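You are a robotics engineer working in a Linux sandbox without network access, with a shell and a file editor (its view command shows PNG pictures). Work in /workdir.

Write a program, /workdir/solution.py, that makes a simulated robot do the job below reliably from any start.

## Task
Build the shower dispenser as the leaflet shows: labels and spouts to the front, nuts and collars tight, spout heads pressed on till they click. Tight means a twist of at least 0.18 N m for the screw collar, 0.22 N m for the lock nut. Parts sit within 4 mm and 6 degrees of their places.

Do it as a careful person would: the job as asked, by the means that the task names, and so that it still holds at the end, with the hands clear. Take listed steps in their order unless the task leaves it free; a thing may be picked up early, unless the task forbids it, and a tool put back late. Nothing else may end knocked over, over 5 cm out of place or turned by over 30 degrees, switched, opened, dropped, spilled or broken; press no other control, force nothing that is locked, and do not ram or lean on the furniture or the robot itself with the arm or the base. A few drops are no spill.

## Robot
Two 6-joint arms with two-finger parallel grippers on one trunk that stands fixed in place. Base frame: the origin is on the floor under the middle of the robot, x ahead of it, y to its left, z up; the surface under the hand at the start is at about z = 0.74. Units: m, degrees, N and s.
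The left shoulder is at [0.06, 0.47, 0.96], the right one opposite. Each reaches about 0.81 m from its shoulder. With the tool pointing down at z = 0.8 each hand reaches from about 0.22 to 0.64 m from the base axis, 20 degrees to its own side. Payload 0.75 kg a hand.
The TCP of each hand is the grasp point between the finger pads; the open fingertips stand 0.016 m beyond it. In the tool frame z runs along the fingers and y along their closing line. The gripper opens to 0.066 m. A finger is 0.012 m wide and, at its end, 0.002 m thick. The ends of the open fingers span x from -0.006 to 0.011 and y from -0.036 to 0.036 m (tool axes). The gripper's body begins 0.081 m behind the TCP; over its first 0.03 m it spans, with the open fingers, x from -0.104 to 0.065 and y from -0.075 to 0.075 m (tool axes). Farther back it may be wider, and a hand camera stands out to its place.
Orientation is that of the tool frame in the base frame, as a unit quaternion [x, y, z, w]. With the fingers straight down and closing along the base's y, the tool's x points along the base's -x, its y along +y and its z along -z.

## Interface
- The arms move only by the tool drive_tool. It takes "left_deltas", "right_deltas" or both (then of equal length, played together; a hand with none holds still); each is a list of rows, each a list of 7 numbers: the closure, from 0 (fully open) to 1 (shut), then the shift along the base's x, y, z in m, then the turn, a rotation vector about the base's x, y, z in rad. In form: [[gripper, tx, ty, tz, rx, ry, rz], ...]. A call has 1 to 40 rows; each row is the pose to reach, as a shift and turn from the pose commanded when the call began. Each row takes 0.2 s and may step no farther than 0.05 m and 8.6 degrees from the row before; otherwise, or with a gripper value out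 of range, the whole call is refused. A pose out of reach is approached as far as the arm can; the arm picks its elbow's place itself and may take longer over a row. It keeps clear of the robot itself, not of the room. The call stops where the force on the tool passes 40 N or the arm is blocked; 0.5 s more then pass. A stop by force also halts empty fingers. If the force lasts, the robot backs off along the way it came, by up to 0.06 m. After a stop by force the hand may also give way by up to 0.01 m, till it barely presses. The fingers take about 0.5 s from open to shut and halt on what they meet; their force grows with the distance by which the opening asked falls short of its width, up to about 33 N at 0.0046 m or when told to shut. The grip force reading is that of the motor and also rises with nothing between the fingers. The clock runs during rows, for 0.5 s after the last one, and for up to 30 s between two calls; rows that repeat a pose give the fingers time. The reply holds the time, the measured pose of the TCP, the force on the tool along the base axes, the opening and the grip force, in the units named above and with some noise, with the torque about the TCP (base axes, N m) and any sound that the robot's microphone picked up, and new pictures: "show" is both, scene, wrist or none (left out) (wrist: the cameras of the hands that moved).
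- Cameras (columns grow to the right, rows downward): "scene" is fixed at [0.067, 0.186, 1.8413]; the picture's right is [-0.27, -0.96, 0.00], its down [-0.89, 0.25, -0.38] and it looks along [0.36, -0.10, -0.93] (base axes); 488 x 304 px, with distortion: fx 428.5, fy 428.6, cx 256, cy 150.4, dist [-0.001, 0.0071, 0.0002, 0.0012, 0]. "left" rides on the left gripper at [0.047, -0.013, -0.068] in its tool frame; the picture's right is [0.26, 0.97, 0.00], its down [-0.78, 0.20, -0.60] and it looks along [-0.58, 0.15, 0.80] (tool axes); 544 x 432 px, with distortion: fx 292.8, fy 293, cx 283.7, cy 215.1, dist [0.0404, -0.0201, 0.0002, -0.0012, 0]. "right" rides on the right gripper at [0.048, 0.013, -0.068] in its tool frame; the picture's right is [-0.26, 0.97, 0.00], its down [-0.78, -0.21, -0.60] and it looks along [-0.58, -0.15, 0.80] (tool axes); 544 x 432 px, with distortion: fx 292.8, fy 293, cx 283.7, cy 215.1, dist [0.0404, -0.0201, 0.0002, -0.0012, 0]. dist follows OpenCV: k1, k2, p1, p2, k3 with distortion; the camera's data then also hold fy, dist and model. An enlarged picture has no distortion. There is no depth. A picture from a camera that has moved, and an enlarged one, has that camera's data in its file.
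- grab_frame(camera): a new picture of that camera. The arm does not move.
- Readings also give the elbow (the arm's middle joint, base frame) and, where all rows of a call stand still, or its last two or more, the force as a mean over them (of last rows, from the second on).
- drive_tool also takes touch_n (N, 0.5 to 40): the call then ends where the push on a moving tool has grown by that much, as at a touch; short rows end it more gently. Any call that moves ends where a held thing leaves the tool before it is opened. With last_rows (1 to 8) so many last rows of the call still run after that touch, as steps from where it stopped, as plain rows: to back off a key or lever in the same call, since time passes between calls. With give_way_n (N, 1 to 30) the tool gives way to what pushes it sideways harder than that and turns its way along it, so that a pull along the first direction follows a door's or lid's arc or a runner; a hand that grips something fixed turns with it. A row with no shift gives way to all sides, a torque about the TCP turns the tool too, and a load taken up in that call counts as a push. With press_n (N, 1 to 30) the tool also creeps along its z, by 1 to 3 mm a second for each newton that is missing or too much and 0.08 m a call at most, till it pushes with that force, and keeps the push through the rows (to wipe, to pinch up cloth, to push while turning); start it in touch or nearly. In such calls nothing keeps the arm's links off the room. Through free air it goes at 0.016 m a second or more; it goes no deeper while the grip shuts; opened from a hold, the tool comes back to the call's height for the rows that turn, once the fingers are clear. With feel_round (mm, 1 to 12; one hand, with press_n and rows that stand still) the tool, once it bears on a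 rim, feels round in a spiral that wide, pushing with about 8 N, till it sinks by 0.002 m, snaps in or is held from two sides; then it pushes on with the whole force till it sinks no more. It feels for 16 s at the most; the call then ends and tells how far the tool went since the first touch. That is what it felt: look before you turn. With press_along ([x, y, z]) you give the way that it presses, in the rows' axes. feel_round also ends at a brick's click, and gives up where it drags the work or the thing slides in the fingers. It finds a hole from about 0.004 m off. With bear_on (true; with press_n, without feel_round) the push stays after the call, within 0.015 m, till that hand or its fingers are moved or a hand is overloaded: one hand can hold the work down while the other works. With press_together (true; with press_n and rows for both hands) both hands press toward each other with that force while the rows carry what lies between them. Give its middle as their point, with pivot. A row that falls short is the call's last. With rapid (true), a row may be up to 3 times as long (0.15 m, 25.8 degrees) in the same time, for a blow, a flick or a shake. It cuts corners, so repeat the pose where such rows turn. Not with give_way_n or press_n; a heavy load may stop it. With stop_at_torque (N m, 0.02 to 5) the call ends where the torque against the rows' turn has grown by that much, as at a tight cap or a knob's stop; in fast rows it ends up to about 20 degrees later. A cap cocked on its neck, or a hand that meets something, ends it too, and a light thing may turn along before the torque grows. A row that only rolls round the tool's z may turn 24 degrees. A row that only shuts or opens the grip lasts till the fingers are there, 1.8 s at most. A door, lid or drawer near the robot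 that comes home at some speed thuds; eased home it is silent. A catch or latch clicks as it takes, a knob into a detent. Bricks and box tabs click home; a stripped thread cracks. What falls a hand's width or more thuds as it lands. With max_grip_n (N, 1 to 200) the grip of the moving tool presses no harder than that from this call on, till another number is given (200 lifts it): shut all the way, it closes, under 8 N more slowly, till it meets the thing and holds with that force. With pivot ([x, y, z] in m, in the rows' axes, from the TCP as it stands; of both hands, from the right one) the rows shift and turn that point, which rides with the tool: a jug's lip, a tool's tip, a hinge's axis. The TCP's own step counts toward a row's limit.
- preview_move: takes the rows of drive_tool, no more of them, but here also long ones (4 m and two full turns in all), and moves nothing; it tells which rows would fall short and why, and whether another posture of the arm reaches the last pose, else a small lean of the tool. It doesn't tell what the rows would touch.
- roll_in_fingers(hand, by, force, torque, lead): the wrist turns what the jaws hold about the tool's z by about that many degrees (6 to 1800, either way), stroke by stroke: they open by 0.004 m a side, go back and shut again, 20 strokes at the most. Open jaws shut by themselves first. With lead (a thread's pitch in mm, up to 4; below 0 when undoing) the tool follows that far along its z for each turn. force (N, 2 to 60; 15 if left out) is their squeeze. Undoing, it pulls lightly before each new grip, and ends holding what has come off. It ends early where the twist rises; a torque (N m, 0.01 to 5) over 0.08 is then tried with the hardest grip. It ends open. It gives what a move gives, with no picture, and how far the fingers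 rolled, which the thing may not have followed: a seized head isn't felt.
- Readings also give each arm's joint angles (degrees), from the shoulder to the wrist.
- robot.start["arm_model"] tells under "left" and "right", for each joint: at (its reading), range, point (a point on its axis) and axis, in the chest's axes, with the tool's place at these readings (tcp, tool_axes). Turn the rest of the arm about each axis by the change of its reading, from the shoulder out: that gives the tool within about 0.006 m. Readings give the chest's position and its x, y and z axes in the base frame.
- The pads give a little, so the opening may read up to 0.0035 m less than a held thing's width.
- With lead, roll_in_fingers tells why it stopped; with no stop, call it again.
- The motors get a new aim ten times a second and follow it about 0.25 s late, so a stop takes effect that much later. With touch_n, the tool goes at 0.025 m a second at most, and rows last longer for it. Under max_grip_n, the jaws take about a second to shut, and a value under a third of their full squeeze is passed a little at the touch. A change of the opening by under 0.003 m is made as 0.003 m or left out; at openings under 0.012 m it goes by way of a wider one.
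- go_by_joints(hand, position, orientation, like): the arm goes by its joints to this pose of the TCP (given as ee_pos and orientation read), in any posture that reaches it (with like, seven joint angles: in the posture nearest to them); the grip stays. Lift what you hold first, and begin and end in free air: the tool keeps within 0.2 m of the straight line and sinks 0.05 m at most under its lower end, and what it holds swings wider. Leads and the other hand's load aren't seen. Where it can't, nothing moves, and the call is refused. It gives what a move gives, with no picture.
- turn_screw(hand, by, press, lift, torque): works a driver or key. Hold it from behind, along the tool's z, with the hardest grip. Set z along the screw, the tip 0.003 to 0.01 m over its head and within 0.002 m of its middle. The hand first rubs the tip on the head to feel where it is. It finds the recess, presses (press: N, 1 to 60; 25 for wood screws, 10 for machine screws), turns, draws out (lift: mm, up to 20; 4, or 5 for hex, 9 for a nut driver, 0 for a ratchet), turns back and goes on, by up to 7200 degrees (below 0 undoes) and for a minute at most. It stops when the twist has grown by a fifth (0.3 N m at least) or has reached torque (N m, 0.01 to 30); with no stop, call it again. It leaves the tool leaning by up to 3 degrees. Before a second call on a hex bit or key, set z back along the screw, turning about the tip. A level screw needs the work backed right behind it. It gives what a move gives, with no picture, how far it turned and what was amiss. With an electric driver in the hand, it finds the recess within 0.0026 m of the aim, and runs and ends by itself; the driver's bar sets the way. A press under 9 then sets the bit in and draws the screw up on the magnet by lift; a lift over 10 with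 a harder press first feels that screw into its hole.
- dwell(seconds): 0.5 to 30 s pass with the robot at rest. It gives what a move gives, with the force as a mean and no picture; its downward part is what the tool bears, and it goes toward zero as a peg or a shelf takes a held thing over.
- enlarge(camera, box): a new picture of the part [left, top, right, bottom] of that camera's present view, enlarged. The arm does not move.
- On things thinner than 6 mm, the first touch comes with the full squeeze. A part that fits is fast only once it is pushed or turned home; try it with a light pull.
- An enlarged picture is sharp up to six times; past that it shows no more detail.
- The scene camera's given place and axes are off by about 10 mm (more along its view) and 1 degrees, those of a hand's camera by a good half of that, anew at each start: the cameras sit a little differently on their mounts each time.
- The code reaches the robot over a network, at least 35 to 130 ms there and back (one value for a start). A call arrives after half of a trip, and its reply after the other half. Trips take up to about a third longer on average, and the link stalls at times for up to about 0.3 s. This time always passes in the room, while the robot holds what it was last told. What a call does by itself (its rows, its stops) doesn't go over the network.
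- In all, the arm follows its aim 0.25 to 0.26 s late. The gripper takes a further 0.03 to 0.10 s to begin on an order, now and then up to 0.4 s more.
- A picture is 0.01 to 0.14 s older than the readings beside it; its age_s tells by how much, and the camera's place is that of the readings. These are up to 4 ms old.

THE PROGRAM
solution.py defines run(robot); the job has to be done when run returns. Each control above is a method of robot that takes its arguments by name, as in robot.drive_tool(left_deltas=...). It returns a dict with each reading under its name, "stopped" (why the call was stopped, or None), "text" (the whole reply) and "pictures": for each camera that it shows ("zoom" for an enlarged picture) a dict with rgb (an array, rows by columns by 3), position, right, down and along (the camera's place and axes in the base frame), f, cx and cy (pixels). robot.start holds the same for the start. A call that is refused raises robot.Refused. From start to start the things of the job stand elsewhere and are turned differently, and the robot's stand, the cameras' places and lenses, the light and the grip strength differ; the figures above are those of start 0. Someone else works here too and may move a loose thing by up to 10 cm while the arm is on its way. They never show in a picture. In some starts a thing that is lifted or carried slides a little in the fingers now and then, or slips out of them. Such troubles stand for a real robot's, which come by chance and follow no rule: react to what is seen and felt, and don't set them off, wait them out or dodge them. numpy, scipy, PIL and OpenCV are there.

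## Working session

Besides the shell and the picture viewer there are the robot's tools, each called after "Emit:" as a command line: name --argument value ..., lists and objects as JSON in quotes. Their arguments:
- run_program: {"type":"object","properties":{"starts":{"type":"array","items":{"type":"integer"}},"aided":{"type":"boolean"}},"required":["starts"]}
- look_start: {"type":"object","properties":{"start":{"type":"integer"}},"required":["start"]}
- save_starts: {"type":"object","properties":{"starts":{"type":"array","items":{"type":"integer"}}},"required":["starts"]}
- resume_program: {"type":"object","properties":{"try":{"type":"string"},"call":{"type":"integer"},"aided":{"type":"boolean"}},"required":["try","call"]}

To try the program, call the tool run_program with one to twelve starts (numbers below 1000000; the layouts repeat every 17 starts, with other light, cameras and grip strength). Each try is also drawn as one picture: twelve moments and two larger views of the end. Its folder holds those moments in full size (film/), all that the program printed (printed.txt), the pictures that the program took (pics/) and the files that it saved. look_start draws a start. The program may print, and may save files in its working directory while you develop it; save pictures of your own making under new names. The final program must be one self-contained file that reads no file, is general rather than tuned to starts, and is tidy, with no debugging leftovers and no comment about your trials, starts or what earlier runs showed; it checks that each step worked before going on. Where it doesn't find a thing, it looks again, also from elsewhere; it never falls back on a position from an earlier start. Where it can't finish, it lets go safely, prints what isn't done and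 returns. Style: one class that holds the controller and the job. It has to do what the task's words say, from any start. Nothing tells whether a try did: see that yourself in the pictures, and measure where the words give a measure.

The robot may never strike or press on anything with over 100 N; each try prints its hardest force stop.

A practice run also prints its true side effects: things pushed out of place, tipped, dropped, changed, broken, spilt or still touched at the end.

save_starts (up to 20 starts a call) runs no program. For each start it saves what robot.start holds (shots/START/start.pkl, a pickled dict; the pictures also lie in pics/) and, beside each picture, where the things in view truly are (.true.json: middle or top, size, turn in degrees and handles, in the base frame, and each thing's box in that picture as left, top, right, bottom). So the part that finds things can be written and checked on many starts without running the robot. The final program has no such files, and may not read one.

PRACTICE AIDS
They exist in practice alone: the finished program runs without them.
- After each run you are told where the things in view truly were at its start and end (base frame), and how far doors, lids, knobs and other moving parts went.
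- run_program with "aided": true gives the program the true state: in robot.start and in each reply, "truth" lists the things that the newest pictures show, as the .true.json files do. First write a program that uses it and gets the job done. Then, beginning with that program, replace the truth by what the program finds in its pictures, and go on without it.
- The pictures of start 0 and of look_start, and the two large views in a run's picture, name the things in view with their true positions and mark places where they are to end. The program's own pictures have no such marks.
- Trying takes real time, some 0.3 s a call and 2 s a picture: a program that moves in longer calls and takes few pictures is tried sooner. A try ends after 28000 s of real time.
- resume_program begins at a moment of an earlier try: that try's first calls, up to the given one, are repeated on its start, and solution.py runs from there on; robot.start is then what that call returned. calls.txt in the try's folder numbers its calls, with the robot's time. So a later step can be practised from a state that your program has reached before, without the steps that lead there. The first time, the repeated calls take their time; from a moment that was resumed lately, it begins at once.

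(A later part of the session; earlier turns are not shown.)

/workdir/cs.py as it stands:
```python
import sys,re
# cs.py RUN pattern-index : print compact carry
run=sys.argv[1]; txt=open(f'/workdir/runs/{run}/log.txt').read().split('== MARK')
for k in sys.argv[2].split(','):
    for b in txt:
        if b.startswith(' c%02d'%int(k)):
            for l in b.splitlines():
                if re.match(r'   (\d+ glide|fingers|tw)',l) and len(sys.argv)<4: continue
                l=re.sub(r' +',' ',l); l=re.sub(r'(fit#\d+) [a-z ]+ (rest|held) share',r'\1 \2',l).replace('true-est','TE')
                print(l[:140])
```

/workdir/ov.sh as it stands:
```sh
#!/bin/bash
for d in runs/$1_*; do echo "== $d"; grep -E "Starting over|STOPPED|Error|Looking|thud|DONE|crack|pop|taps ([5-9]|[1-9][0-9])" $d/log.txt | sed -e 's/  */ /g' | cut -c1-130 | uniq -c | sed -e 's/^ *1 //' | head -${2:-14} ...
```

Emit:
run_program --starts '[241,258,236,253,238,239,225,226,227,233,240,232]' --aided true

```text
start 241: the program ran to its end; ended at 2293 s after 1131 calls; force stops 0; side effects: none; picture: runs/050_start241/film.png
truly, at the start (base frame, m): shampoo flask middle [0.548, 0.217, 0.805], turned -81.0 degrees; shampoo sign middle [0.483, 0.18, 0.761], turned -86.0 degrees; pump insert middle [0.606, -0.324, 0.824], turned -86.0 degrees; conditioner flask middle [0.661, -0.129, 0.805], turned -84.0 degrees; pump insert middle [0.61, -0.384, 0.824], turned -86.0 degrees; body wash flask middle [0.637, 0.058, 0.805], turned 18.0 degrees; body wash sign middle [0.478, 0.25, 0.761], turned -86.0 degrees; pump insert middle [0.615, -0.444, 0.824], turned -86.0 degrees; locking yoke middle [0.331, -0.107, 0.754], turned -93.0 degrees; drip pan middle [0.407,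 0.247, 0.749], turned -90.0 degrees; drip grid middle [0.333, 0.237, 0.754], turned -86.0 degrees; screw collar middle [0.597, -0.19, 0.749], turned -100.0 degrees; spout head middle [0.423, -0.308, 0.751], turned -94.0 degrees; screw collar middle [0.528, -0.319, 0.749], turned 123.0 degrees; spout head middle [0.474, -0.388, 0.751], turned -175.0 degrees; screw collar middle [0.525, -0.402, 0.749], turned -85.0 degrees
truly, at the end (base frame, m): shampoo flask middle [0.537, 0.003, 0.811], turned -90.0 degrees; conditioner flask middle [0.538, -0.07, 0.811], turned -91.0 degrees; body wash flask middle [0.538, -0.142, 0.811], turned -92.0 degrees; body wash sign middle [0.496, -0.141, 0.779], turned -91.0 degrees; locking yoke middle [0.539, -0.069, 0.854], turned 90.0 degrees; drip pan middle [0.459, -0.071, 0.755], turned 90.0 degrees; drip grid middle [0.459, -0.072, 0.764], turned 90.0 degrees; screw collar middle [0.538, -0.142, 0.873], turned 173.0 degrees; lock nut middle [0.538, 0.062, 0.864], turned -131.0 degrees; lock nut middle [0.538, -0.202, 0.864], turned -82.0 degrees; pump gantry middle [0.61, -0.384, 0.803], turned -86.0 degrees; slotted block middle [0.476, 0.249, 0.747], turned -86.0 degrees

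start 258: the program ran to its end; ended at 2200 s after 1081 calls; force stops 0; side effects: none; picture: runs/050_start258/film.png
truly, at the start (base frame, m): shampoo flask middle [0.548, 0.217, 0.805], turned -81.0 degrees; shampoo sign middle [0.483, 0.18, 0.761], turned -86.0 degrees; pump insert middle [0.606, -0.324, 0.824], turned -86.0 degrees; conditioner flask middle [0.661, -0.129, 0.805], turned -84.0 degrees; conditioner sign middle [0.473, 0.319, 0.761], turned -86.0 degrees; pump insert middle [0.61, -0.384, 0.824], turned -86.0 degrees; body wash flask middle [0.637, 0.058, 0.805], turned 18.0 degrees; body wash sign middle [0.478, 0.25, 0.761], turned -86.0 degrees; pump insert middle [0.615, -0.444, 0.824], turned -86.0 degrees; locking yoke middle [0.331, -0.107, 0.754], turned -93.0 degrees; drip pan middle [0.407, 0.247, 0.749], turned -90.0 degrees; drip grid middle [0.333, 0.237, 0.754], turned -86.0 degrees; screw collar middle [0.597, -0.19, 0.749], turned -100.0 degrees; spout head middle [0.423, -0.308, 0.751], turned -94.0 degrees; screw collar middle [0.528, -0.319, 0.749], turned 123.0 degrees; spout head middle [0.474, -0.388, 0.751], turned -175.0 degrees
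truly, at the end (base frame, m): shampoo flask middle [0.538, 0.002, 0.811], turned -91.0 degrees; shampoo sign middle [0.496, 0.002, 0.779], turned -89.0 degrees; conditioner flask middle [0.538, -0.07, 0.811], turned -91.0 degrees; conditioner sign middle [0.497, -0.069, 0.779], turned 90.0 degrees; body wash flask middle [0.538, -0.142, 0.811], turned -92.0 degrees; body wash sign middle [0.497, -0.142, 0.779], turned -90.0 degrees; locking yoke middle [0.539, -0.069, 0.854], turned 90.0 degrees; drip pan middle [0.458, -0.071, 0.755], turned 90.0 degrees; drip grid middle [0.457, -0.07, 0.764], turned 90.0 degrees; screw collar middle [0.538, 0.002, 0.873], turned 112.0 degrees; spout head middle [0.522, -0.141, 0.91], turned -90.0 degrees; screw collar middle [0.538, -0.07, 0.873], turned 135.0 degrees; spout head middle [0.521, 0.003, 0.91], turned -90.0 degrees; screw collar middle [0.538, -0.142, 0.873], turned 52.0 degrees; spout head middle [0.523, -0.07, 0.91], turned -90.0 degrees; lock nut middle [0.538, 0.062, 0.864], turned 33.0 degrees

start 236: the program ran to its end; ended at 2346 s after 1066 calls; force stops 0; side effects: none; picture: runs/050_start236/film.png
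truly, at the start (base frame, m): shampoo flask middle [0.558, 0.26, 0.805], turned -148.0 degrees; shampoo sign middle [0.481, 0.266, 0.761], turned -79.0 degrees; pump insert middle [0.532, -0.218, 0.824], turned -85.0 degrees; conditioner flask middle [0.672, 0.347, 0.805], turned -173.0 degrees; conditioner sign middle [0.454, 0.403, 0.761], turned -79.0 degrees; pump insert middle [0.537, -0.278, 0.824], turned -85.0 degrees; body wash flask middle [0.574, 0.385, 0.805], turned 146.0 degrees; body wash sign middle [0.468, 0.334, 0.761], turned -79.0 degrees; pump insert middle [0.541, -0.338, 0.824], turned -85.0 degrees; locking yoke middle [0.274, 0.031, 0.754], turned -85.0 degrees; drip pan middle [0.381, 0.386, 0.749], turned -97.0 degrees; drip grid middle [0.28, 0.371, 0.754], turned -86.0 degrees; screw collar middle [0.432, -0.146, 0.749], turned -136.0 degrees; spout head middle [0.297, -0.166, 0.751], turned -90.0 degrees; screw collar middle [0.436, -0.217, 0.749], turned -60.0 degrees; spout head middle [0.335, -0.288, 0.751], turned -70.0 degrees
truly, at the end (base frame, m): shampoo flask middle [0.488, 0.102, 0.811], turned -90.0 degrees; shampoo sign middle [0.446, 0.103, 0.779], turned -90.0 degrees; pump insert middle [0.489, -0.043, 0.835], turned -149.0 degrees; conditioner flask middle [0.487, 0.03, 0.811], turned -90.0 degrees; conditioner sign middle [0.447, 0.029, 0.779], turned -90.0 degrees; pump insert middle [0.487, 0.029, 0.835], turned -139.0 degrees; body wash flask middle [0.489, -0.043, 0.811], turned -90.0 degrees; body wash sign middle [0.445, -0.041, 0.779], turned -90.0 degrees; pump insert middle [0.488, 0.102, 0.835], turned -141.0 degrees; locking yoke middle [0.488, 0.031, 0.854], turned -90.0 degrees; drip pan middle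 [0.409, 0.03, 0.755], turned 90.0 degrees; drip grid middle [0.408, 0.031, 0.764], turned 90.0 degrees; screw collar middle [0.487, 0.03, 0.873], turned -50.0 degrees; spout head middle [0.472, 0.029, 0.911], turned -90.0 degrees; screw collar middle [0.488, 0.102, 0.873], turned -163.0 degrees; spout head middle [0.473, -0.043, 0.911], turned -89.0 degrees

start 253: the program ran to its end; ended at 2513 s after 1172 calls; force stops 0; side effects: none; picture: runs/050_start253/film.png
truly, at the start (base frame, m): shampoo flask middle [0.558, 0.26, 0.805], turned -148.0 degrees; shampoo sign middle [0.481, 0.266, 0.761], turned -79.0 degrees; pump insert middle [0.532, -0.218, 0.824], turned -85.0 degrees; conditioner flask middle [0.672, 0.347, 0.805], turned -173.0 degrees; conditioner sign middle [0.454, 0.403, 0.761], turned -79.0 degrees; pump insert middle [0.537, -0.278, 0.824], turned -85.0 degrees; body wash flask middle [0.574, 0.385, 0.805], turned 146.0 degrees; body wash sign middle [0.468, 0.334, 0.761], turned -79.0 degrees; pump insert middle [0.541, -0.338, 0.824], turned -85.0 degrees; locking yoke middle [0.274, 0.031, 0.754], turned -85.0 degrees; drip pan middle [0.381, 0.386, 0.749], turned -97.0 degrees; drip grid middle [0.28, 0.371, 0.754], turned -86.0 degrees; screw collar middle [0.432, -0.146, 0.749], turned -136.0 degrees; spout head middle [0.297, -0.166, 0.751], turned -90.0 degrees; screw collar middle [0.436, -0.217, 0.749], turned -60.0 degrees; spout head middle [0.335, -0.288, 0.751], turned -70.0 degrees
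truly, at the end (base frame, m): shampoo flask middle [0.488, 0.102, 0.811], turned -92.0 degrees; shampoo sign middle [0.447, 0.101, 0.779], turned -90.0 degrees; pump insert middle [0.488, 0.029, 0.835], turned -128.0 degrees; conditioner flask middle [0.489, 0.029, 0.811], turned -91.0 degrees; conditioner sign middle [0.447, 0.03, 0.779], turned -90.0 degrees; pump insert middle [0.488, -0.041, 0.835], turned -141.0 degrees; body wash flask middle [0.489, -0.041, 0.811], turned -90.0 degrees; body wash sign middle [0.446, -0.042, 0.779], turned -90.0 degrees; pump insert middle [0.487, 0.102, 0.835], turned -140.0 degrees; locking yoke middle [0.489, 0.029, 0.854], turned -90.0 degrees; drip pan middle [0.408, 0.03, 0.755], turned 90.0 degrees; drip grid middle [0.408, 0.031, 0.764], turned 90.0 degrees; screw collar middle [0.489, 0.029, 0.873], turned -147.0 degrees; spout head middle [0.472, -0.041, 0.91], turned -90.0 degrees; screw collar middle [0.488, 0.102, 0.873], turned -124.0 degrees; spout head middle [0.472, 0.029, 0.91], turned -90.0 degrees

start 238: the program ran to its end; ended at 2280 s after 1046 calls; force stops 0; side effects: none; picture: runs/050_start238/film.png
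truly, at the start (base frame, m): shampoo flask middle [0.588, 0.272, 0.805], turned -104.0 degrees; shampoo sign middle [0.489, 0.234, 0.761], turned -92.0 degrees; pump insert middle [0.506, -0.152, 0.824], turned -86.0 degrees; conditioner flask middle [0.513, 0.137, 0.805], turned -35.0 degrees; conditioner sign middle [0.495, 0.374, 0.761], turned -92.0 degrees; pump insert middle [0.51, -0.212, 0.824], turned -86.0 degrees; body wash flask middle [0.433, 0.513, 0.805], turned -67.0 degrees; body wash sign middle [0.492, 0.304, 0.761], turned -92.0 degrees; pump insert middle [0.514, -0.271, 0.824], turned -86.0 degrees; locking yoke middle [0.251, 0.011, 0.754], turned -93.0 degrees; drip pan middle [0.34, 0.317, 0.749], turned -92.0 degrees; drip grid middle [0.226, 0.327, 0.754], turned -77.0 degrees; screw collar middle [0.391, -0.139, 0.749], turned -87.0 degrees; spout head middle [0.311, -0.209, 0.751], turned -127.0 degrees; screw collar middle [0.4, -0.295, 0.749], turned -59.0 degrees; spout head middle [0.278, -0.281, 0.751], turned -98.0 degrees
truly, at the end (base frame, m): drip pan middle [0.358, 0.029, 0.758], turned 90.0 degrees; drip grid middle [0.358, 0.03, 0.767], turned 90.0 degrees; spout head middle [0.422, 0.103, 0.91], turned -91.0 degrees; spout head middle [0.422, 0.03, 0.911], turned -90.0 degrees; spout head middle [0.422, -0.043, 0.91], turned -89.0 degrees; slotted block middle [0.49, 0.304, 0.747], turned -92.0 degrees; pump gantry middle [0.51, -0.212, 0.803], turned -86.0 degrees

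start 239: the program ran to its end; ended at 2271 s after 1132 calls; force stops 0; side effects: none; picture: runs/050_start239/film.png
truly, at the start (base frame, m): shampoo flask middle [0.362, 0.068, 0.805], turned 87.0 degrees; shampoo sign middle [0.443, 0.12, 0.761], turned -90.0 degrees; pump insert middle [0.562, -0.366, 0.824], turned -85.0 degrees; conditioner flask middle [0.548, 0.096, 0.805], turned -109.0 degrees; conditioner sign middle [0.443, 0.26, 0.761], turned -90.0 degrees; pump insert middle [0.567, -0.426, 0.824], turned -85.0 degrees; body wash flask middle [0.564, -0.112, 0.805], turned 71.0 degrees; body wash sign middle [0.443, 0.19, 0.761], turned -90.0 degrees; pump insert middle [0.572, -0.486, 0.824], turned -85.0 degrees; locking yoke middle [0.292, -0.118, 0.754], turned -88.0 degrees; drip pan middle [0.353, 0.324, 0.749], turned -99.0 degrees; drip grid middle [0.269, 0.229, 0.754], turned -98.0 degrees; screw collar middle [0.581, -0.264, 0.749], turned -66.0 degrees; spout head middle [0.333, -0.342, 0.751], turned -108.0 degrees; screw collar middle [0.437, -0.363, 0.749], turned 94.0 degrees; spout head middle [0.327, -0.427, 0.751], turned 61.0 degrees
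truly, at the end (base frame, m): shampoo flask middle [0.488, -0.048, 0.811], turned -91.0 degrees; shampoo sign middle [0.445, -0.048, 0.779], turned -90.0 degrees; conditioner flask middle [0.488, -0.12, 0.811], turned -92.0 degrees; conditioner sign middle [0.447, -0.119, 0.779], turned -90.0 degrees; body wash flask middle [0.488, -0.192, 0.811], turned -92.0 degrees; body wash sign middle [0.446, -0.191, 0.779], turned -91.0 degrees; locking yoke middle [0.489, -0.119, 0.854], turned -90.0 degrees; drip pan middle [0.409, -0.121, 0.755], turned 90.0 degrees; drip grid middle [0.408, -0.122, 0.764], turned -90.0 degrees; screw collar middle [0.488, -0.192, 0.873], turned 132.0 degrees; spout head middle [0.472, -0.12, 0.91], turned -90.0 degrees; screw collar middle [0.488, -0.048, 0.873], turned -98.0 degrees; spout head middle [0.472, -0.048, 0.91], turned -90.0 degrees; screw collar middle [0.488, -0.12, 0.873], turned 106.0 degrees; spout head middle [0.472, -0.192, 0.91], turned -90.0 degrees; lock nut middle [0.488, -0.252, 0.864], turned -91.0 degrees

start 225: the program ran to its end; ended at 2165 s after 983 calls; force stops 0; side effects: none; picture: runs/050_start225/film.png
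truly, at the start (base frame, m): shampoo flask middle [0.513, 0.26, 0.805], turned -91.0 degrees; shampoo sign middle [0.371, 0.35, 0.761], turned -92.0 degrees; pump insert middle [0.535, -0.146, 0.824], turned -90.0 degrees; conditioner flask middle [0.623, 0.495, 0.805], turned 82.0 degrees; conditioner sign middle [0.377, 0.49, 0.761], turned -92.0 degrees; pump insert middle [0.535, -0.206, 0.824], turned -90.0 degrees; body wash flask middle [0.477, 0.505, 0.805], turned 119.0 degrees; body wash sign middle [0.374, 0.42, 0.761], turned -92.0 degrees; pump insert middle [0.535, -0.266, 0.824], turned -90.0 degrees; locking yoke middle [0.236, 0.156, 0.754], turned -98.0 degrees; drip pan middle [0.313, 0.44, 0.749], turned -90.0 degrees; drip grid middle [0.245, 0.427, 0.754], turned -82.0 degrees; screw collar middle [0.455, -0.094, 0.749], turned -88.0 degrees; spout head middle [0.394, -0.039, 0.751], turned -92.0 degrees; screw collar middle [0.456, -0.187, 0.749], turned 6.0 degrees; spout head middle [0.222, -0.113, 0.751], turned -84.0 degrees
truly, at the end (base frame, m): shampoo flask middle [0.438, 0.202, 0.811], turned -91.0 degrees; shampoo sign middle [0.396, 0.201, 0.779], turned -90.0 degrees; pump insert middle [0.439, 0.059, 0.835], turned -113.0 degrees; conditioner flask middle [0.439, 0.13, 0.811], turned -90.0 degrees; pump insert middle [0.439, 0.129, 0.835], turned -81.0 degrees; body wash flask middle [0.438, 0.059, 0.811], turned -90.0 degrees; pump insert middle [0.437, 0.201, 0.835], turned 142.0 degrees; locking yoke middle [0.439, 0.129, 0.854], turned -90.0 degrees; drip pan middle [0.357, 0.127, 0.758], turned 90.0 degrees; drip grid middle [0.358, 0.129, 0.767], turned -90.0 degrees; screw collar middle [0.439, 0.13, 0.873],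 turned 162.0 degrees; spout head middle [0.423, 0.129, 0.91], turned -90.0 degrees; screw collar middle [0.438, 0.059, 0.873], turned 118.0 degrees; spout head middle [0.421, 0.201, 0.91], turned -88.0 degrees; screw collar middle [0.438, 0.202, 0.873], turned -115.0 degrees; spout head middle [0.423, 0.059, 0.911], turned -90.0 degrees

start 226: the program ran to its end; ended at 2064 s after 924 calls; force stops 0; side effects: none; picture: runs/050_start226/film.png
truly, at the start (base frame, m): shampoo flask middle [0.735, 0.363, 0.805], turned -177.0 degrees; shampoo sign middle [0.45, 0.185, 0.761], turned -82.0 degrees; pump insert middle [0.642, -0.287, 0.824], turned -109.0 degrees; conditioner flask middle [0.668, 0.256, 0.805], turned -14.0 degrees; conditioner sign middle [0.429, 0.324, 0.761], turned -82.0 degrees; pump insert middle [0.623, -0.343, 0.824], turned -109.0 degrees; body wash flask middle [0.558, 0.185, 0.805], turned 39.0 degrees; body wash sign middle [0.439, 0.255, 0.761], turned -82.0 degrees; pump insert middle [0.603, -0.4, 0.824], turned -109.0 degrees; locking yoke middle [0.32, 0.003, 0.754], turned -94.0 degrees; drip pan middle [0.329, 0.292, 0.749], turned -95.0 degrees; drip grid middle [0.243, 0.226, 0.754], turned -89.0 degrees; screw collar middle [0.483, -0.215, 0.749], turned -91.0 degrees; spout head middle [0.41, -0.196, 0.751], turned 110.0 degrees; screw collar middle [0.502, -0.278, 0.749], turned -101.0 degrees; spout head middle [0.396, -0.265, 0.751], turned 134.0 degrees
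truly, at the end (base frame, m): shampoo flask middle [0.488, 0.052, 0.811], turned -90.0 degrees; shampoo sign middle [0.446, 0.051, 0.779], turned -90.0 degrees; pump insert middle [0.488, -0.02, 0.835], turned -58.0 degrees; conditioner flask middle [0.489, -0.019, 0.811], turned -90.0 degrees; conditioner sign middle [0.446, -0.021, 0.779], turned 90.0 degrees; body wash flask middle [0.488, -0.092, 0.811], turned -91.0 degrees; body wash sign middle [0.447, -0.092, 0.779], turned -90.0 degrees; pump insert middle [0.488, 0.052, 0.835], turned -131.0 degrees; locking yoke middle [0.487, -0.02, 0.854], turned -90.0 degrees; drip pan middle [0.408, -0.02, 0.755], turned 90.0 degrees; drip grid middle [0.407, -0.019, 0.764], turned 90.0 degrees; screw collar middle [0.488, -0.092, 0.873], turned -126.0 degrees; spout head middle [0.472, -0.092, 0.91], turned -90.0 degrees; screw collar middle [0.489, -0.019, 0.873], turned -93.0 degrees; spout head middle [0.472, -0.02, 0.91], turned -90.0 degrees; screw collar middle [0.488, 0.052, 0.873], turned 114.0 degrees

start 227: the program ran to its end; ended at 2293 s after 1051 calls; force stops 0; side effects: none; picture: runs/050_start227/film.png
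truly, at the start (base frame, m): shampoo flask middle [0.586, 0.438, 0.805], turned 22.0 degrees; shampoo sign middle [0.399, 0.289, 0.761], turned -83.0 degrees; pump insert middle [0.503, -0.121, 0.824], turned -81.0 degrees; conditioner flask middle [0.53, 0.0, 0.805], turned 145.0 degrees; conditioner sign middle [0.382, 0.428, 0.761], turned -83.0 degrees; pump insert middle [0.512, -0.18, 0.824], turned -81.0 degrees; body wash flask middle [0.58, 0.577, 0.805], turned 94.0 degrees; body wash sign middle [0.39, 0.359, 0.761], turned -83.0 degrees; pump insert middle [0.521, -0.239, 0.824], turned -81.0 degrees; locking yoke middle [0.242, 0.02, 0.754], turned -96.0 degrees; drip pan middle [0.289, 0.332, 0.749], turned -93.0 degrees; drip grid middle [0.219, 0.314, 0.754], turned -85.0 degrees; screw collar middle [0.397, -0.181, 0.749], turned -91.0 degrees; spout head middle [0.403, -0.098, 0.751], turned 113.0 degrees; screw collar middle [0.384, -0.234, 0.749], turned -5.0 degrees; spout head middle [0.272, -0.226, 0.751], turned -116.0 degrees
truly, at the end (base frame, m): shampoo flask middle [0.437, 0.152, 0.811], turned -91.0 degrees; shampoo sign middle [0.397, 0.151, 0.779], turned 90.0 degrees; conditioner flask middle [0.438, 0.08, 0.811], turned -91.0 degrees; pump insert middle [0.438, 0.08, 0.835], turned -131.0 degrees; body wash flask middle [0.438, 0.008, 0.811], turned -90.0 degrees; pump insert middle [0.438, 0.152, 0.835], turned -61.0 degrees; locking yoke middle [0.438, 0.079, 0.854], turned -90.0 degrees; drip pan middle [0.358, 0.079, 0.755], turned 90.0 degrees; drip grid middle [0.359, 0.078, 0.764], turned -90.0 degrees; screw collar middle [0.438, 0.008, 0.873], turned -98.0 degrees; spout head middle [0.423, 0.007, 0.91], turned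 -89.0 degrees; screw collar middle [0.437, 0.152, 0.873], turned 93.0 degrees; spout head middle [0.421, 0.152, 0.91], turned -90.0 degrees; screw collar middle [0.438, 0.08, 0.873], turned -124.0 degrees; slotted block middle [0.387, 0.359, 0.747], turned -83.0 degrees

start 233: the program ran to its end; ended at 2212 s after 1081 calls; force stops 0; side effects: none; picture: runs/050_start233/film.png
truly, at the start (base frame, m): shampoo flask middle [0.55, 0.357, 0.805], turned 45.0 degrees; shampoo sign middle [0.473, 0.314, 0.761], turned -88.0 degrees; pump insert middle [0.623, -0.253, 0.824], turned -101.0 degrees; conditioner flask middle [0.544, 0.259, 0.805], turned -21.0 degrees; conditioner sign middle [0.469, 0.454, 0.761], turned -88.0 degrees; pump insert middle [0.611, -0.312, 0.824], turned -101.0 degrees; body wash flask middle [0.7, 0.455, 0.805], turned -117.0 degrees; body wash sign middle [0.471, 0.384, 0.761], turned -88.0 degrees; pump insert middle [0.6, -0.371, 0.824], turned -101.0 degrees; locking yoke middle [0.384, 0.053, 0.754], turned -90.0 degrees; drip pan middle [0.412, 0.361, 0.749], turned -89.0 degrees; drip grid middle [0.333, 0.389, 0.754], turned -88.0 degrees; screw collar middle [0.572, -0.177, 0.749], turned -63.0 degrees; spout head middle [0.366, -0.212, 0.751], turned -89.0 degrees; screw collar middle [0.514, -0.268, 0.749], turned -58.0 degrees; spout head middle [0.433, -0.261, 0.751], turned -87.0 degrees
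truly, at the end (base frame, m): shampoo flask middle [0.538, 0.101, 0.811], turned -91.0 degrees; shampoo sign middle [0.496, 0.102, 0.779], turned 90.0 degrees; pump insert middle [0.537, -0.042, 0.835], turned -60.0 degrees; conditioner flask middle [0.538, 0.03, 0.811], turned -92.0 degrees; conditioner sign middle [0.496, 0.029, 0.779], turned 90.0 degrees; pump insert middle [0.538, 0.03, 0.835], turned -32.0 degrees; body wash flask middle [0.538, -0.042, 0.811], turned -91.0 degrees; body wash sign middle [0.496, -0.042, 0.779], turned -90.0 degrees; pump insert middle [0.538, 0.101, 0.835], turned -81.0 degrees; locking yoke middle [0.539, 0.03, 0.854], turned -90.0 degrees; drip pan middle [0.458, 0.03, 0.755], turned -90.0 degrees; drip grid middle [0.457, 0.032, 0.764], turned 90.0 degrees; screw collar middle [0.538, -0.042, 0.873], turned -41.0 degrees; spout head middle [0.521, 0.101, 0.91], turned -90.0 degrees; screw collar middle [0.538, 0.03, 0.873], turned -104.0 degrees; spout head middle [0.521, -0.042, 0.91], turned -89.0 degrees

start 240: the program ran to its end; ended at 2281 s after 1036 calls; force stops 0; side effects: none; picture: runs/050_start240/film.png
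truly, at the start (base frame, m): shampoo flask middle [0.511, 0.132, 0.805], turned 69.0 degrees; shampoo sign middle [0.368, 0.259, 0.761], turned -86.0 degrees; pump insert middle [0.484, -0.16, 0.824], turned -96.0 degrees; conditioner flask middle [0.49, 0.211, 0.805], turned 0.0 degrees; conditioner sign middle [0.359, 0.399, 0.761], turned -86.0 degrees; pump insert middle [0.478, -0.219, 0.824], turned -96.0 degrees; body wash flask middle [0.509, 0.508, 0.805], turned 140.0 degrees; body wash sign middle [0.363, 0.329, 0.761], turned -86.0 degrees; pump insert middle [0.472, -0.279, 0.824], turned -96.0 degrees; locking yoke middle [0.261, 0.012, 0.754], turned -85.0 degrees; drip pan middle [0.271, 0.281, 0.749], turned -93.0 degrees; drip grid middle [0.207, 0.352, 0.754], turned -91.0 degrees; screw collar middle [0.379, -0.209, 0.749], turned -97.0 degrees; spout head middle [0.365, -0.158, 0.751], turned -90.0 degrees; screw collar middle [0.389, -0.278, 0.749], turned -6.0 degrees; spout head middle [0.289, -0.188, 0.751], turned -92.0 degrees
truly, at the end (base frame, m): shampoo flask middle [0.438, 0.102, 0.811], turned -90.0 degrees; shampoo sign middle [0.397, 0.102, 0.779], turned -90.0 degrees; pump insert middle [0.438, 0.103, 0.835], turned 3.0 degrees; conditioner flask middle [0.439, 0.031, 0.811], turned -90.0 degrees; conditioner sign middle [0.397, 0.029, 0.779], turned 90.0 degrees; pump insert middle [0.438, -0.042, 0.835], turned -162.0 degrees; body wash flask middle [0.439, -0.042, 0.811], turned -90.0 degrees; body wash sign middle [0.395, -0.041, 0.779], turned 90.0 degrees; pump insert middle [0.439, 0.031, 0.835], turned -163.0 degrees; locking yoke middle [0.438, 0.03, 0.854], turned 90.0 degrees; drip pan middle [0.359, 0.031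, 0.755], turned 90.0 degrees; drip grid middle [0.358, 0.033, 0.764], turned -90.0 degrees; screw collar middle [0.439, -0.042, 0.873], turned -41.0 degrees; spout head middle [0.422, -0.042, 0.91], turned -90.0 degrees; spout head middle [0.423, 0.031, 0.91], turned -90.0 degrees; screw collar middle [0.438, 0.102, 0.873], turned -157.0 degrees

start 232: the program ran to its end; ended at 2221 s after 1015 calls; force stops 0; side effects: none; picture: runs/050_start232/film.png
truly, at the start (base frame, m): shampoo flask middle [0.513, 0.1, 0.805], turned 31.0 degrees; shampoo sign middle [0.36, 0.236, 0.761], turned -88.0 degrees; pump insert middle [0.514, -0.218, 0.824], turned -97.0 degrees; conditioner flask middle [0.493, 0.262, 0.805], turned -42.0 degrees; conditioner sign middle [0.355, 0.376, 0.761], turned -88.0 degrees; pump insert middle [0.507, -0.278, 0.824], turned -97.0 degrees; body wash flask middle [0.647, 0.41, 0.805], turned 123.0 degrees; body wash sign middle [0.357, 0.306, 0.761], turned -88.0 degrees; pump insert middle [0.499, -0.338, 0.824], turned -97.0 degrees; locking yoke middle [0.25, 0.079, 0.754], turned -82.0 degrees; drip pan middle [0.263, 0.421, 0.749], turned 99.0 degrees; drip grid middle [0.468, 0.448, 0.754], turned -90.0 degrees; screw collar middle [0.399, -0.175, 0.749], turned -103.0 degrees; spout head middle [0.325, -0.162, 0.751], turned -95.0 degrees; screw collar middle [0.423, -0.232, 0.749], turned -83.0 degrees; spout head middle [0.317, -0.264, 0.751], turned 52.0 degrees
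truly, at the end (base frame, m): shampoo flask middle [0.438, 0.102, 0.811], turned -92.0 degrees; shampoo sign middle [0.397, 0.102, 0.779], turned -90.0 degrees; pump insert middle [0.438, -0.042, 0.835], turned -157.0 degrees; conditioner flask middle [0.439, 0.031, 0.811], turned -90.0 degrees; conditioner sign middle [0.396, 0.03, 0.779], turned 90.0 degrees; pump insert middle [0.439, 0.031, 0.835], turned -167.0 degrees; body wash flask middle [0.438, -0.042, 0.811], turned -91.0 degrees; body wash sign middle [0.397, -0.043, 0.779], turned 90.0 degrees; pump insert middle [0.438, 0.102, 0.835], turned -76.0 degrees; locking yoke middle [0.439, 0.03, 0.854], turned 90.0 degrees; drip pan middle [0.358, 0.03, 0.755], turned -90.0 degrees; drip grid middle [0.359, 0.031, 0.764], turned 90.0 degrees; screw collar middle [0.439, 0.031, 0.873], turned -6.0 degrees; spout head middle [0.423, 0.031, 0.91], turned -90.0 degrees; screw collar middle [0.438, -0.042, 0.873], turned 78.0 degrees; spout head middle [0.421, 0.101, 0.91], turned -89.0 degrees
```

```bash
cd /workdir; ./ov.sh 050 | cut -c1-220 | head -120
```

```text
== runs/050_start225
 INSERTED body wash sign taps 5
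DONE 983 3849
== runs/050_start226
DONE 924 3592
== runs/050_start227
DONE 1051 4233
== runs/050_start232
Starting over: out of the right arm's reach.
DONE 1015 4041
== runs/050_start233
DONE 1081 3921
== runs/050_start236
 INSERTED spout head taps 5
DONE 1066 4127
== runs/050_start238
Looking on: there is no place to look from.
Starting over: the spout head is not where it was.
 INSERTED spout head taps 10
DONE 1046 4235
== runs/050_start239
Starting over: the fingers missed the drip grid.
 INSERTED conditioner sign taps 5
DONE 1132 3902
== runs/050_start240
Starting over: the screw collar does not go into its place.
DONE 1036 4140
== runs/050_start241
Starting over: the body wash sign does not go into its place.
 STOPPED stopped in row 5 (right hand): the held thing left the tool; the commanded pose is now the measured one
Starting over: the right arm was stopped on its way.
 INSERTED spout head taps 5
DONE 1131 4011
== runs/050_start253
Starting over: the screw collar is not where it was.
 INSERTED spout head taps 5
DONE 1172 4349
== runs/050_start258
Starting over: the drip pan is not where it was.
DONE 1081 3924
```

```bash
cd /workdir; python cs.py 050_start238 0 | cut -c1-250; echo ======; python cs.py 050_start225 0 | cut -c1-250
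```

```text
 c00 129 real 709 cpu 105 sim 267
CARRY drip pan l g2 lean0 az270>90 c0.6 span to [-80.1 0. 6. ]
 fit#1 rest 0.87 [-0.78 -0.64 -0.85 0. -0. -0.48] TE [ 2.5 -0. 1.4] yaw 0 tilt 0 
 fit#2 rest 0.86 [ 0.53 -0.02 -0.46 0. 0. 0.01] TE [ 2. -0. 1.8] yaw 0 tilt 0 
 fit#3 rest 0.83 [ 0.08 -0.59 0.13 0. -0. -0.25] TE [1.9 0.6 1.7] yaw 0 tilt 0 
 fit#4 held 0.80 [ 0. 0.93 -0.32 0.38 -0.04 -0.15] tilt 0.2 TE [ 2. -0. 2.1] yaw 0 tilt 0
 fit#5 held 0.77 [ 0. 0.06 0.06 0. -0.05 -0.07] tilt 0.2 TE [ 4.6 0.3 -0.3] yaw 0 tilt 0
 TAP 1 stuck 1.0 at [ 1. -1.42 -0.51 0.67 179.94] TE [4.1 0.4 3. ] yaw 0 tilt 6
 INSERTED drip pan taps 1
 fit#6 rest 0.83 [ 0.38 -0. 1.89 0. 0. 0.24] TE [ 4.6 -1. 1.1] yaw 0 tilt 8 
 RESULT drip pan [ 0.38 0. 1.89 0. 0. -179.76] TE [ 4.6 -1. 1.1] yaw 0 tilt 8
======
 c00 121 real 656 cpu 81 sim 242
CARRY drip pan l g2 lean-5 az270>90 c0.8 span to [-80.1 0. 6. ]
 fit#1 rest 0.82 [ 0.22 -0.92 -0.27 0. -0. 0.05] TE [-1.2 2.6 0.3] yaw 0 tilt 0 
 fit#2 rest 0.88 [-0.21 0. -0.6 -0. -0. -0.15] TE [-1. 2.6 0.9] yaw 0 tilt 0 
 fit#3 rest 0.82 [-0.03 0.5 -0.25 0. 0. 0. ] TE [-1. 2.1 1.1] yaw 0 tilt 0 
 fit#4 held 0.79 [ 0.01 0.58 -0.37 0.05 0.11 -0.24] tilt 0.4 TE [-0.5 2. 1.5] yaw 0 tilt 1
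 fit#5 held 0.76 [ 0. 0.09 0.15 -0. 0.02 -0.07] tilt 0.3 TE [ 0.7 -3.4 1.5] yaw 0 tilt 0
 TAP 1 stuck 1.7 at [ 1.22 -2.41 -0.55 0.98 179.88] TE [ 0.8 -3.6 1.3] yaw 0 tilt 2
 fit#6 held 0.76 [ 0. 0.12 0.09 -0. 0.3 -0. ] tilt 0.3 TE [ 0.8 -3.4 1.1] yaw 0 tilt 1
 TAP 2 stuck 1.5 at [ 0.92 -2.43 0.24 -0.65 -179.87] TE [ 1.1 -3.5 1.5] yaw 0 tilt 2
 INSERTED drip pan taps 2
 fit#7 rest 0.79 [ 0.1 -0. 1.07 0. 0. -0.02] TE [ 0.6 -4.6 1.9] yaw 0 tilt 2 
 RESULT drip pan [ 0.34 -0.22 1.07 0. 0. 179.98] TE [ 0.6 -4.6 1.9] yaw 0 tilt 2
```

```bash
cd /workdir; cat src/f_parts.py
```

```text
# ---------------------------------------------------------------- the parts, in millimetres
# Every part stands on z = 0 with its front toward -x.

POCKETS = (72, 0, -72)
POSTS = (132, -132)
LEANS = (-40, -25, -12, 0, 10, 20, 30, 40, 50, 60, 70)


def base_pieces():
    pieces = rect(-112, 38, -152, 152, 6) + rect(-112, 38, -152, 152, 0.5) + box(-112, 38, -152, 152, 0, 6)
    pieces += rect(-50, 34, -110, 110, 36) + box(-50, -25, -110, 110, 0, 36) + box(25, 34, -110, 110, 0, 36)
    pieces += rect(-104.5, -55.7, -101.5, 101.5, 12) + rect(-104.5, -55.7, -101.5, 101.5, 6)
    pieces += box(-111, -104.5, -109.5, 109.5, 0, 12) + box(-55.7, -50, -109.5, 109.5, 0, 12)
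    for s in (-1, 1):
        pieces += line((-111, s * 109.5, 12), (-50, s * 109.5, 12)) + box(-111, -50, s * 101.5, s * 109.5, 0, 12)
        pieces += box(-25, 25, s * 25, s * 47, 0, 36) + box(-25, 25, s * 97, s * 110, 0, 36)
        pieces += ring(3.5, 7.5, -95.2, s * 135) + ring(3.5, 7.5, -45.2, s * 135)
        pieces += drum(6.9, 6, 112.3, 0, s * 132) + drum(2.6, 112.3, 125.3, 0, s * 132)
    for y in POCKETS:
        pieces += rect(-24.9, 24.9, y - 24.9, y + 24.9, 36) + rect(-24.9, 24.9, y - 24.9, y + 24.9, 6.5)
        pieces += rect(-45, -39, y - 21.4, y + 21.4, 36)
    return pieces


def pan_pieces():
    pieces = rect(-23, 23, -100, 100, 18, 4) + rect(-20.5, 20.5, -97.5, 97.5, 18, 3) + rect(-23, 23, -100, 100, 0.5, 4)
    for s in (-1, 1):
        pieces += box(s * 20.5, s * 23, -100, 100, 0, 18) + box(-23, 23, s * 97.5, s * 100, 0, 18)
    return pieces + box(-23, 23, -100, 100, 0, 2)


def grid_pieces():
    pieces = rect(-17.3, 17.3, -93.8, 93.8, 10.6) + box(-17.3, 17.3, -93.8, 93.8, 0, 10.6)
    pieces += rounded(-2.95, 2.95, -19.1, 19.1, 0, 28, 0.8)
    for s in (-1, 1):
        for x in (6.15, 9.9, 13.55):
            pieces += line((s * x, -88, 10.6), (s * x, 88, 10.6))
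        for y in np.r_[-5:0, 1:6] * 15.33:
            pieces += line((-4.5, y + s * 1.96, 10.6), (4.5, y + s * 1.96, 10.6))
    return pieces


def sign_pieces():
    pieces = rect(-2.4, 2.4, -20.5, 20.5, 34) + rect(-2.4, 2.4, -20.5, 20.5, 0) + box(-2.4, 2.4, -20.5, 20.5, 0, 34)
    for x, y in itertools.product((-2.4, 2.4), (-20.5, 20.5)):
        pieces += line((x, y, 0), (x, y, 34))
    return pieces


def flask_pieces():
    pieces = rounded(-24, 24, -24, 24, 0, 100, 5)
    return pieces + ring(12.9, 131) + ring(9.6, 131) + flank(13, 104, 129) + rod(12.8, 0, 131)


def yoke_pieces():
    pieces = rect(-24, 24, -148, 148, 4, 3)
    for s in (-1, 1):
        pieces += box(s * 14, s * 24, -148, 148, 0, 4)
        pieces += box(-24, 24, s * 15, s * 57, 0, 4) + box(-24, 24, s * 87, s * 148, 0, 4)
    for y in POCKETS:
        pieces += ring(15.1, 4, 0, y)
    return pieces + ring(4, 4, 0, POSTS[0]) + ring(4, 4, 0, POSTS[1])


def nut_pieces():
    pieces = ring(13.2, 17.5) + ring(3.3, 17.5) + flank(13.7, 7, 16) + ring(13.7, 6) + rod(13.7, 6, 17)
    return pieces + flank(7, 0.5, 5.5) + ring(7, 0) + rod(7, 0, 6)


def pump_pieces():
    pieces = drum(4, 134.5, 152) + drum(7, 121.5, 134.5) + drum(12.9, 118.6, 121.5)
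    return pieces + flank(8, 100, 118) + rod(8, 90, 118) + flank(2.4, 1, 70) + rod(2.4, 0, 90)


def collar_pieces():
    return ring(16.5, 18.3) + ring(7.6, 18.3) + flank(17, 1, 16) + ring(17, 0.3) + rod(17, 0, 17.5)


def head_pieces():
    pieces = ring(13.5, 19) + rod(13.5, 15, 19) + ring(11.4, 0.5) + flank(11.4, 1, 9) + rod(11.4, 0, 19)
    return pieces + rod(8, 19, 20.4) + rounded(-46.1, -11, -5, 5, 13.2, 19, 1.5)


def leaflet_pieces():
    pieces = line((0, -210, 0), (0, 210, 0)) + box(0, 100, -210, 210, 0, 301)
    return pieces + line((0, -210, 0), (0, -210, 301)) + line((0, 210, 0), (0, 210, 301))


def grip(point, width, azimuths=range(0, 360, 15), depth=9, cost=0.0, leans=None, cant=0):
    """A way to hold a part: a point of it that goes round with the tool's azimuth, and its place on the pads."""
    is_round = len(azimuths) > 4
    return SimpleNamespace(point=np.array(point) * MM, width=width * MM, azimuths=azimuths, is_round=is_round,
                           leans=leans or (LEANS if is_round else range(-55, 71, 5)), cost=cost,
                           pads=np.array([3, 0, depth]) * MM, cant=cant * DEG)


def canted_grips(height, width, azimuths=range(0, 360, 5)):
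    """Ways to take a part out of a tight spot by the fingertips, with the tool tipped toward one finger."""
    return [grip((0, 0, height), width, azimuths, 12, 2, range(-20, 29, 4), cant) for cant in (-10, -6, -2, 2, 6, 10)]


def fallen_grips(height, width, depth, leans, asides=(0, 0)):
    """Ways to hold a part that lies on its side, with the camera below or above, at points raised off its axis."""
    return [grip((-sign * aside, 0, height), width, ALONG, depth, 8, [sign * lean for lean in leans])
            for sign, aside in zip((1, -1), asides)]


def thread(turns, tight):
    """The turns from a thread's start down to its seat, and the twist that is tight."""
    return SimpleNamespace(turns=turns, enough=tight + 0.06, aim=tight + 0.13)


def patch(tint, points):
    """Points of a part, all at one height, that have this tint."""
    return [(np.array(tint), np.array(points) * MM)]


def round_patch(tint, radius, z):
    return patch(tint, [turn_z(angle * DEG) @ (radius, 0, z) for angle in range(0, 360, 60)])


def posed(height=0.0, tilt=0.0, back=0.0):
    """A pose over a point of the table: raised, tipped over by degrees and set back."""
    return frame(np.array([-back, 0, height]) * MM, turn_y(tilt * DEG))


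def rocked(angle, half):
    """The pose of a part of this half width that is tipped sideways onto a lower corner, by degrees."""
    corner = np.array([0, -np.sign(angle) * half * MM, 0])
    return frame(corner, turn((angle * DEG, 0, 0))) @ frame(-corner)


def kind(name, pieces, spacing, period, patches, grips=(), screwed=None, stances=None, depth=0):
    """A sort of part; period is the turn, in degrees, after which it looks and fits the same.

    It is laid out in the first of its stances, standing in its rack by a depth; a fall leaves it in any of them.
    """
    return SimpleNamespace(name=name, shape=sample_shape(pieces, spacing), period=period, patches=patches, grips=grips,
                           thread=screwed, stances=stances or [posed()], depth=depth * MM)


# A tint is the logarithm of red, green and blue against the table's.
GREY, WHITE, DARK, HOLE, BRASS = (0, 0, 0), (0.4, 0.4, 0.4), (-0.62, -0.6, -0.52), (-1, -1, -1), (0.11, -0.12, -1.1)
PRODUCTS = {"shampoo": ((0.02, -0.48, -1.38), (0.34, -0.1, -0.72)),
            "conditioner": ((-1.2, -0.33, -0.32), (-0.64, 0.04, 0.06)),
            "body wash": ((-0.47, -0.78, -0.16), (-0.04, -0.32, 0.2))}

ACROSS, ALONG = (90, 270), (0, 180)
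BASE = sample_shape(base_pieces(), 4)
LEAFLET = kind("leaflet", leaflet_pieces(), 8, 70, patch(WHITE, [(0, y, 3) for y in range(-205, 206, 41)])
               + patch(DARK, [(0, y, 40) for y in (-185, -150, -115, -70, -30)]), stances=[posed(6, 30)])
PAN = kind("drip pan", pan_pieces(), 4, 180, patch(WHITE, [(0, y, 10) for y in range(-80, 81, 40)]),
           [grip((0, y, 15), 2.5, ACROSS, depth=10) for y in (-21.75, 21.75)]
           + [grip((0, 0, 14), 46, ACROSS, depth=10, cost=1)])
GRID = kind("drip grid", grid_pieces(), 3, 180, [],
            [grip((0, 0, 22), 5.9, ACROSS), grip((0, 0, 22), 38.2, ALONG, cost=1.5)])
SIGNS = [kind(product + " sign", sign_pieces(), 1.5, 180, patch(tints[1], [(0, y, 33) for y in range(-18, 19, 6)]),
              [grip((0, 0, 26), 4.8, ACROSS), grip((0, 0, 26), 41, ALONG, cost=0.5, leans=range(-10, 71, 5))]
              + fallen_grips(26, 41, 14, (40, 50, 60, 70, 90), (3, 1.6)),
              stances=[posed(4), posed(2.4, 90, 17), posed(16.4, 90, 17)], depth=10)
         for product, tints in PRODUCTS.items()]
FLASKS = [kind(product + " flask", flask_pieces(), 3, 360,
               round_patch(tints[0], 17, 100) + round_patch(tints[0], 11, 131),
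               [grip((0, 0, 88), 47.6, ALONG + ACROSS), grip((0, 0, 119), 25.6, cost=3)]
               + [grip((0, 0, 55), 47.6, ALONG + ACROSS, cost=8, leans=(-90, 90))],
               stances=[posed(), posed(24, 90, 65)])
          for product, tints in PRODUCTS.items()]
YOKE = kind("locking yoke", yoke_pieces(), 4, 180, [],
            [grip((0, 0, 2), 48, ACROSS, depth=11), grip((0, 0, 3.3), 48, ACROSS, depth=14, cost=12)]
            + [grip((1, y, 2), 44, ALONG, depth=11) for y in (-36, 36)], stances=[posed(12), posed()])
NUT = kind("lock nut", nut_pieces(), 1.5, 15, round_patch(BRASS, 8, 17.5),
           [grip((0, 0, 12), 27.4)] + fallen_grips(12, 27.4, 9, [90]) + canted_grips(14, 27.4), thread(5.5, 0.22),
           stances=[posed(), posed(13.7, 90, 11)])
PUMP = kind("pump insert", pump_pieces(), 1.5, 15, round_patch(WHITE, 9, 121.5) + round_patch(WHITE, 2, 150),
            [grip((0, 0, 131), 14, depth=11, leans=range(10, 71, 10))] + fallen_grips(128, 14, 9, [90]),
            stances=[posed(8), posed(2.4, 85, 76)], depth=119)
COLLAR = kind("screw collar", collar_pieces(), 1.5, 15, round_patch(GREY, 12, 18) + round_patch(HOLE, 2, 18),
              [grip((0, 0, 12), 34)] + canted_grips(14, 34), thread(2.1, 0.18))
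HEAD = kind("spout head", head_pieces(), 1.5, 360, round_patch(DARK, 7, 19) + patch(DARK, [(-25, 0, 19), (-40, 0, 19)]),
            [grip((0, 0, 15), 27, [(side + off) % 360 for side in ALONG for off in offs], leans=leans)
             for offs, leans in ((range(-24, 25, 12), LEANS), ((-36, -30, 30, 36), (-12, 0, 10, 20)))]
            + canted_grips(16, 27, [(side + off) % 360 for side in ALONG for off in range(-36, 37, 6)]))
SIGN_TILTS = [rocked(angle, 20.5) for angle in (-20, -15, 15, 20)] + [frame((0, 37.5 * MM, 0)) @ rocked(90, 20.5)]
SIGN_RACK = sample_shape(box(-15.5, 15.5, -112, 112, 0, 14), 4)
PUMP_RACK = sample_shape(box(-24, 24, -90, 90, 123, 126.6) + box(-30, 30, -90, 90, 0, 6)
                         + box(-24, 24, -90, -84, 0, 126) + box(-24, 24, 84, 90, 0, 126), 4)
YOKE_RESTS = sample_shape(box(-34, 34, -120, -85, 0, 12) + box(-34, 34, 85, 120, 0, 12)
                          + box(-14, 14, -120, 120, 0, 7), 4)
ASSEMBLY = sample_shape(box(-24, 24, -148, 148, 0, 135) + box(-17, 17, -89, 89, 0, 172), 4)
TABLE_TOP = sample_shape(box(-500, 1500, -1500, 1500, -100, 0), 4)
TABLE_LOAD = sample_shape(box(170, 1500, -1500, 1500, 0, 165), 4)
NEAR_LOAD = sample_shape(rod(130, 0, 135), 4)
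BACKDROP = sample_shape(box(0, 200, -350, 350, 0, 310), 4)
PLATFORM = sample_shape(box(-200, 174, -620, 620, 33, 95) + rod(60, 0, 900) + rod(90, 93, 270, 60, 470)
                        + rod(90, 93, 270, 60, -470), 4)


def thing(name, shape, pose, sort=None):
    """Something in the room; a part also has a sort, and a depth to which it stands in something."""
    return SimpleNamespace(name=name, shape=shape, pose=pose, sort=sort, depth=0.0, home=False, clicked=False,
                           share=1.0, faces=np.zeros(4), failures=[])


def berth(pose, depth=0.0, rise=0.0, short=None):
    """A place that a part enters from above by a depth, of which the last rise is screwed or pressed.

    A part that is less than short of the bottom has found its way in.
    """
    short = short or (3.2 * MM if rise else np.clip(0.42 * depth, 3.5 * MM, 6 * MM))
    return SimpleNamespace(pose=pose, depth=depth, rise=rise, short=short, filled=False)


def is_lying(pose):
    return tilt_of(pose) > 35 * DEG


def yaw_spread(part, spread):
    """How far a resting part may be turned when its ends are off by a spread; next to nothing if that cannot show."""
    if is_lying(part.pose):
        return spread / (0.01 + part.shape.high[2] / 2)
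    return spread / (0.01 + part.shape.high[1]) if part.sort.period > 60 else 0.01 * DEG


def is_started(part, seat):
    """Whether a part stands on the thread or the stem of its seat."""
    miss = gap(seat.pose, part.pose)
    return norm(miss[:2]) < 4 * MM and abs(miss[2]) < seat.rise + 3 * MM


def cheapest(legs):
    return min(legs, key=lambda leg: leg.cost, default=SimpleNamespace(cost=np.inf, part=None))


def mistrust(key, failures):
    """A cost for a grasp being like those that failed; each is given as hand, grip, lean and azimuth."""
    return sum((key[1] == old[1]) * (1 + 2 * (key[0] == old[0] and abs(key[2] - old[2]) < 15)) for old in failures)


def grasp_pose(way, azimuth, lean):
    """The tool's pose in the part's frame; a lean above zero puts the camera on the lower side."""
    axes = tool_axes(0, lean * DEG)
    axes = turn((way.cant, 0, 0)) @ axes if way.cant else axes
    return frame(axes=turn_z(azimuth * DEG)) @ frame(way.point - axes @ way.pads, axes)


def least_width(way):
    """The least opening that the fingers read with the part between them."""
    return max(0.4 * MM, way.width - 5 * MM)


def gape(way, slack):
    """The opening that leaves this slack beside a grip."""
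    return float(np.clip(way.width + 2 * slack, 0.014, FULL_OPENING))


WIDE_SLACK, NARROW_SLACK = 8 * MM, 4 * MM
HOVER, STAND_OFF = 12 * MM, 70 * MM
PLATFORM_DOUBT = 12 * MM
RELAY_COST = 5
```

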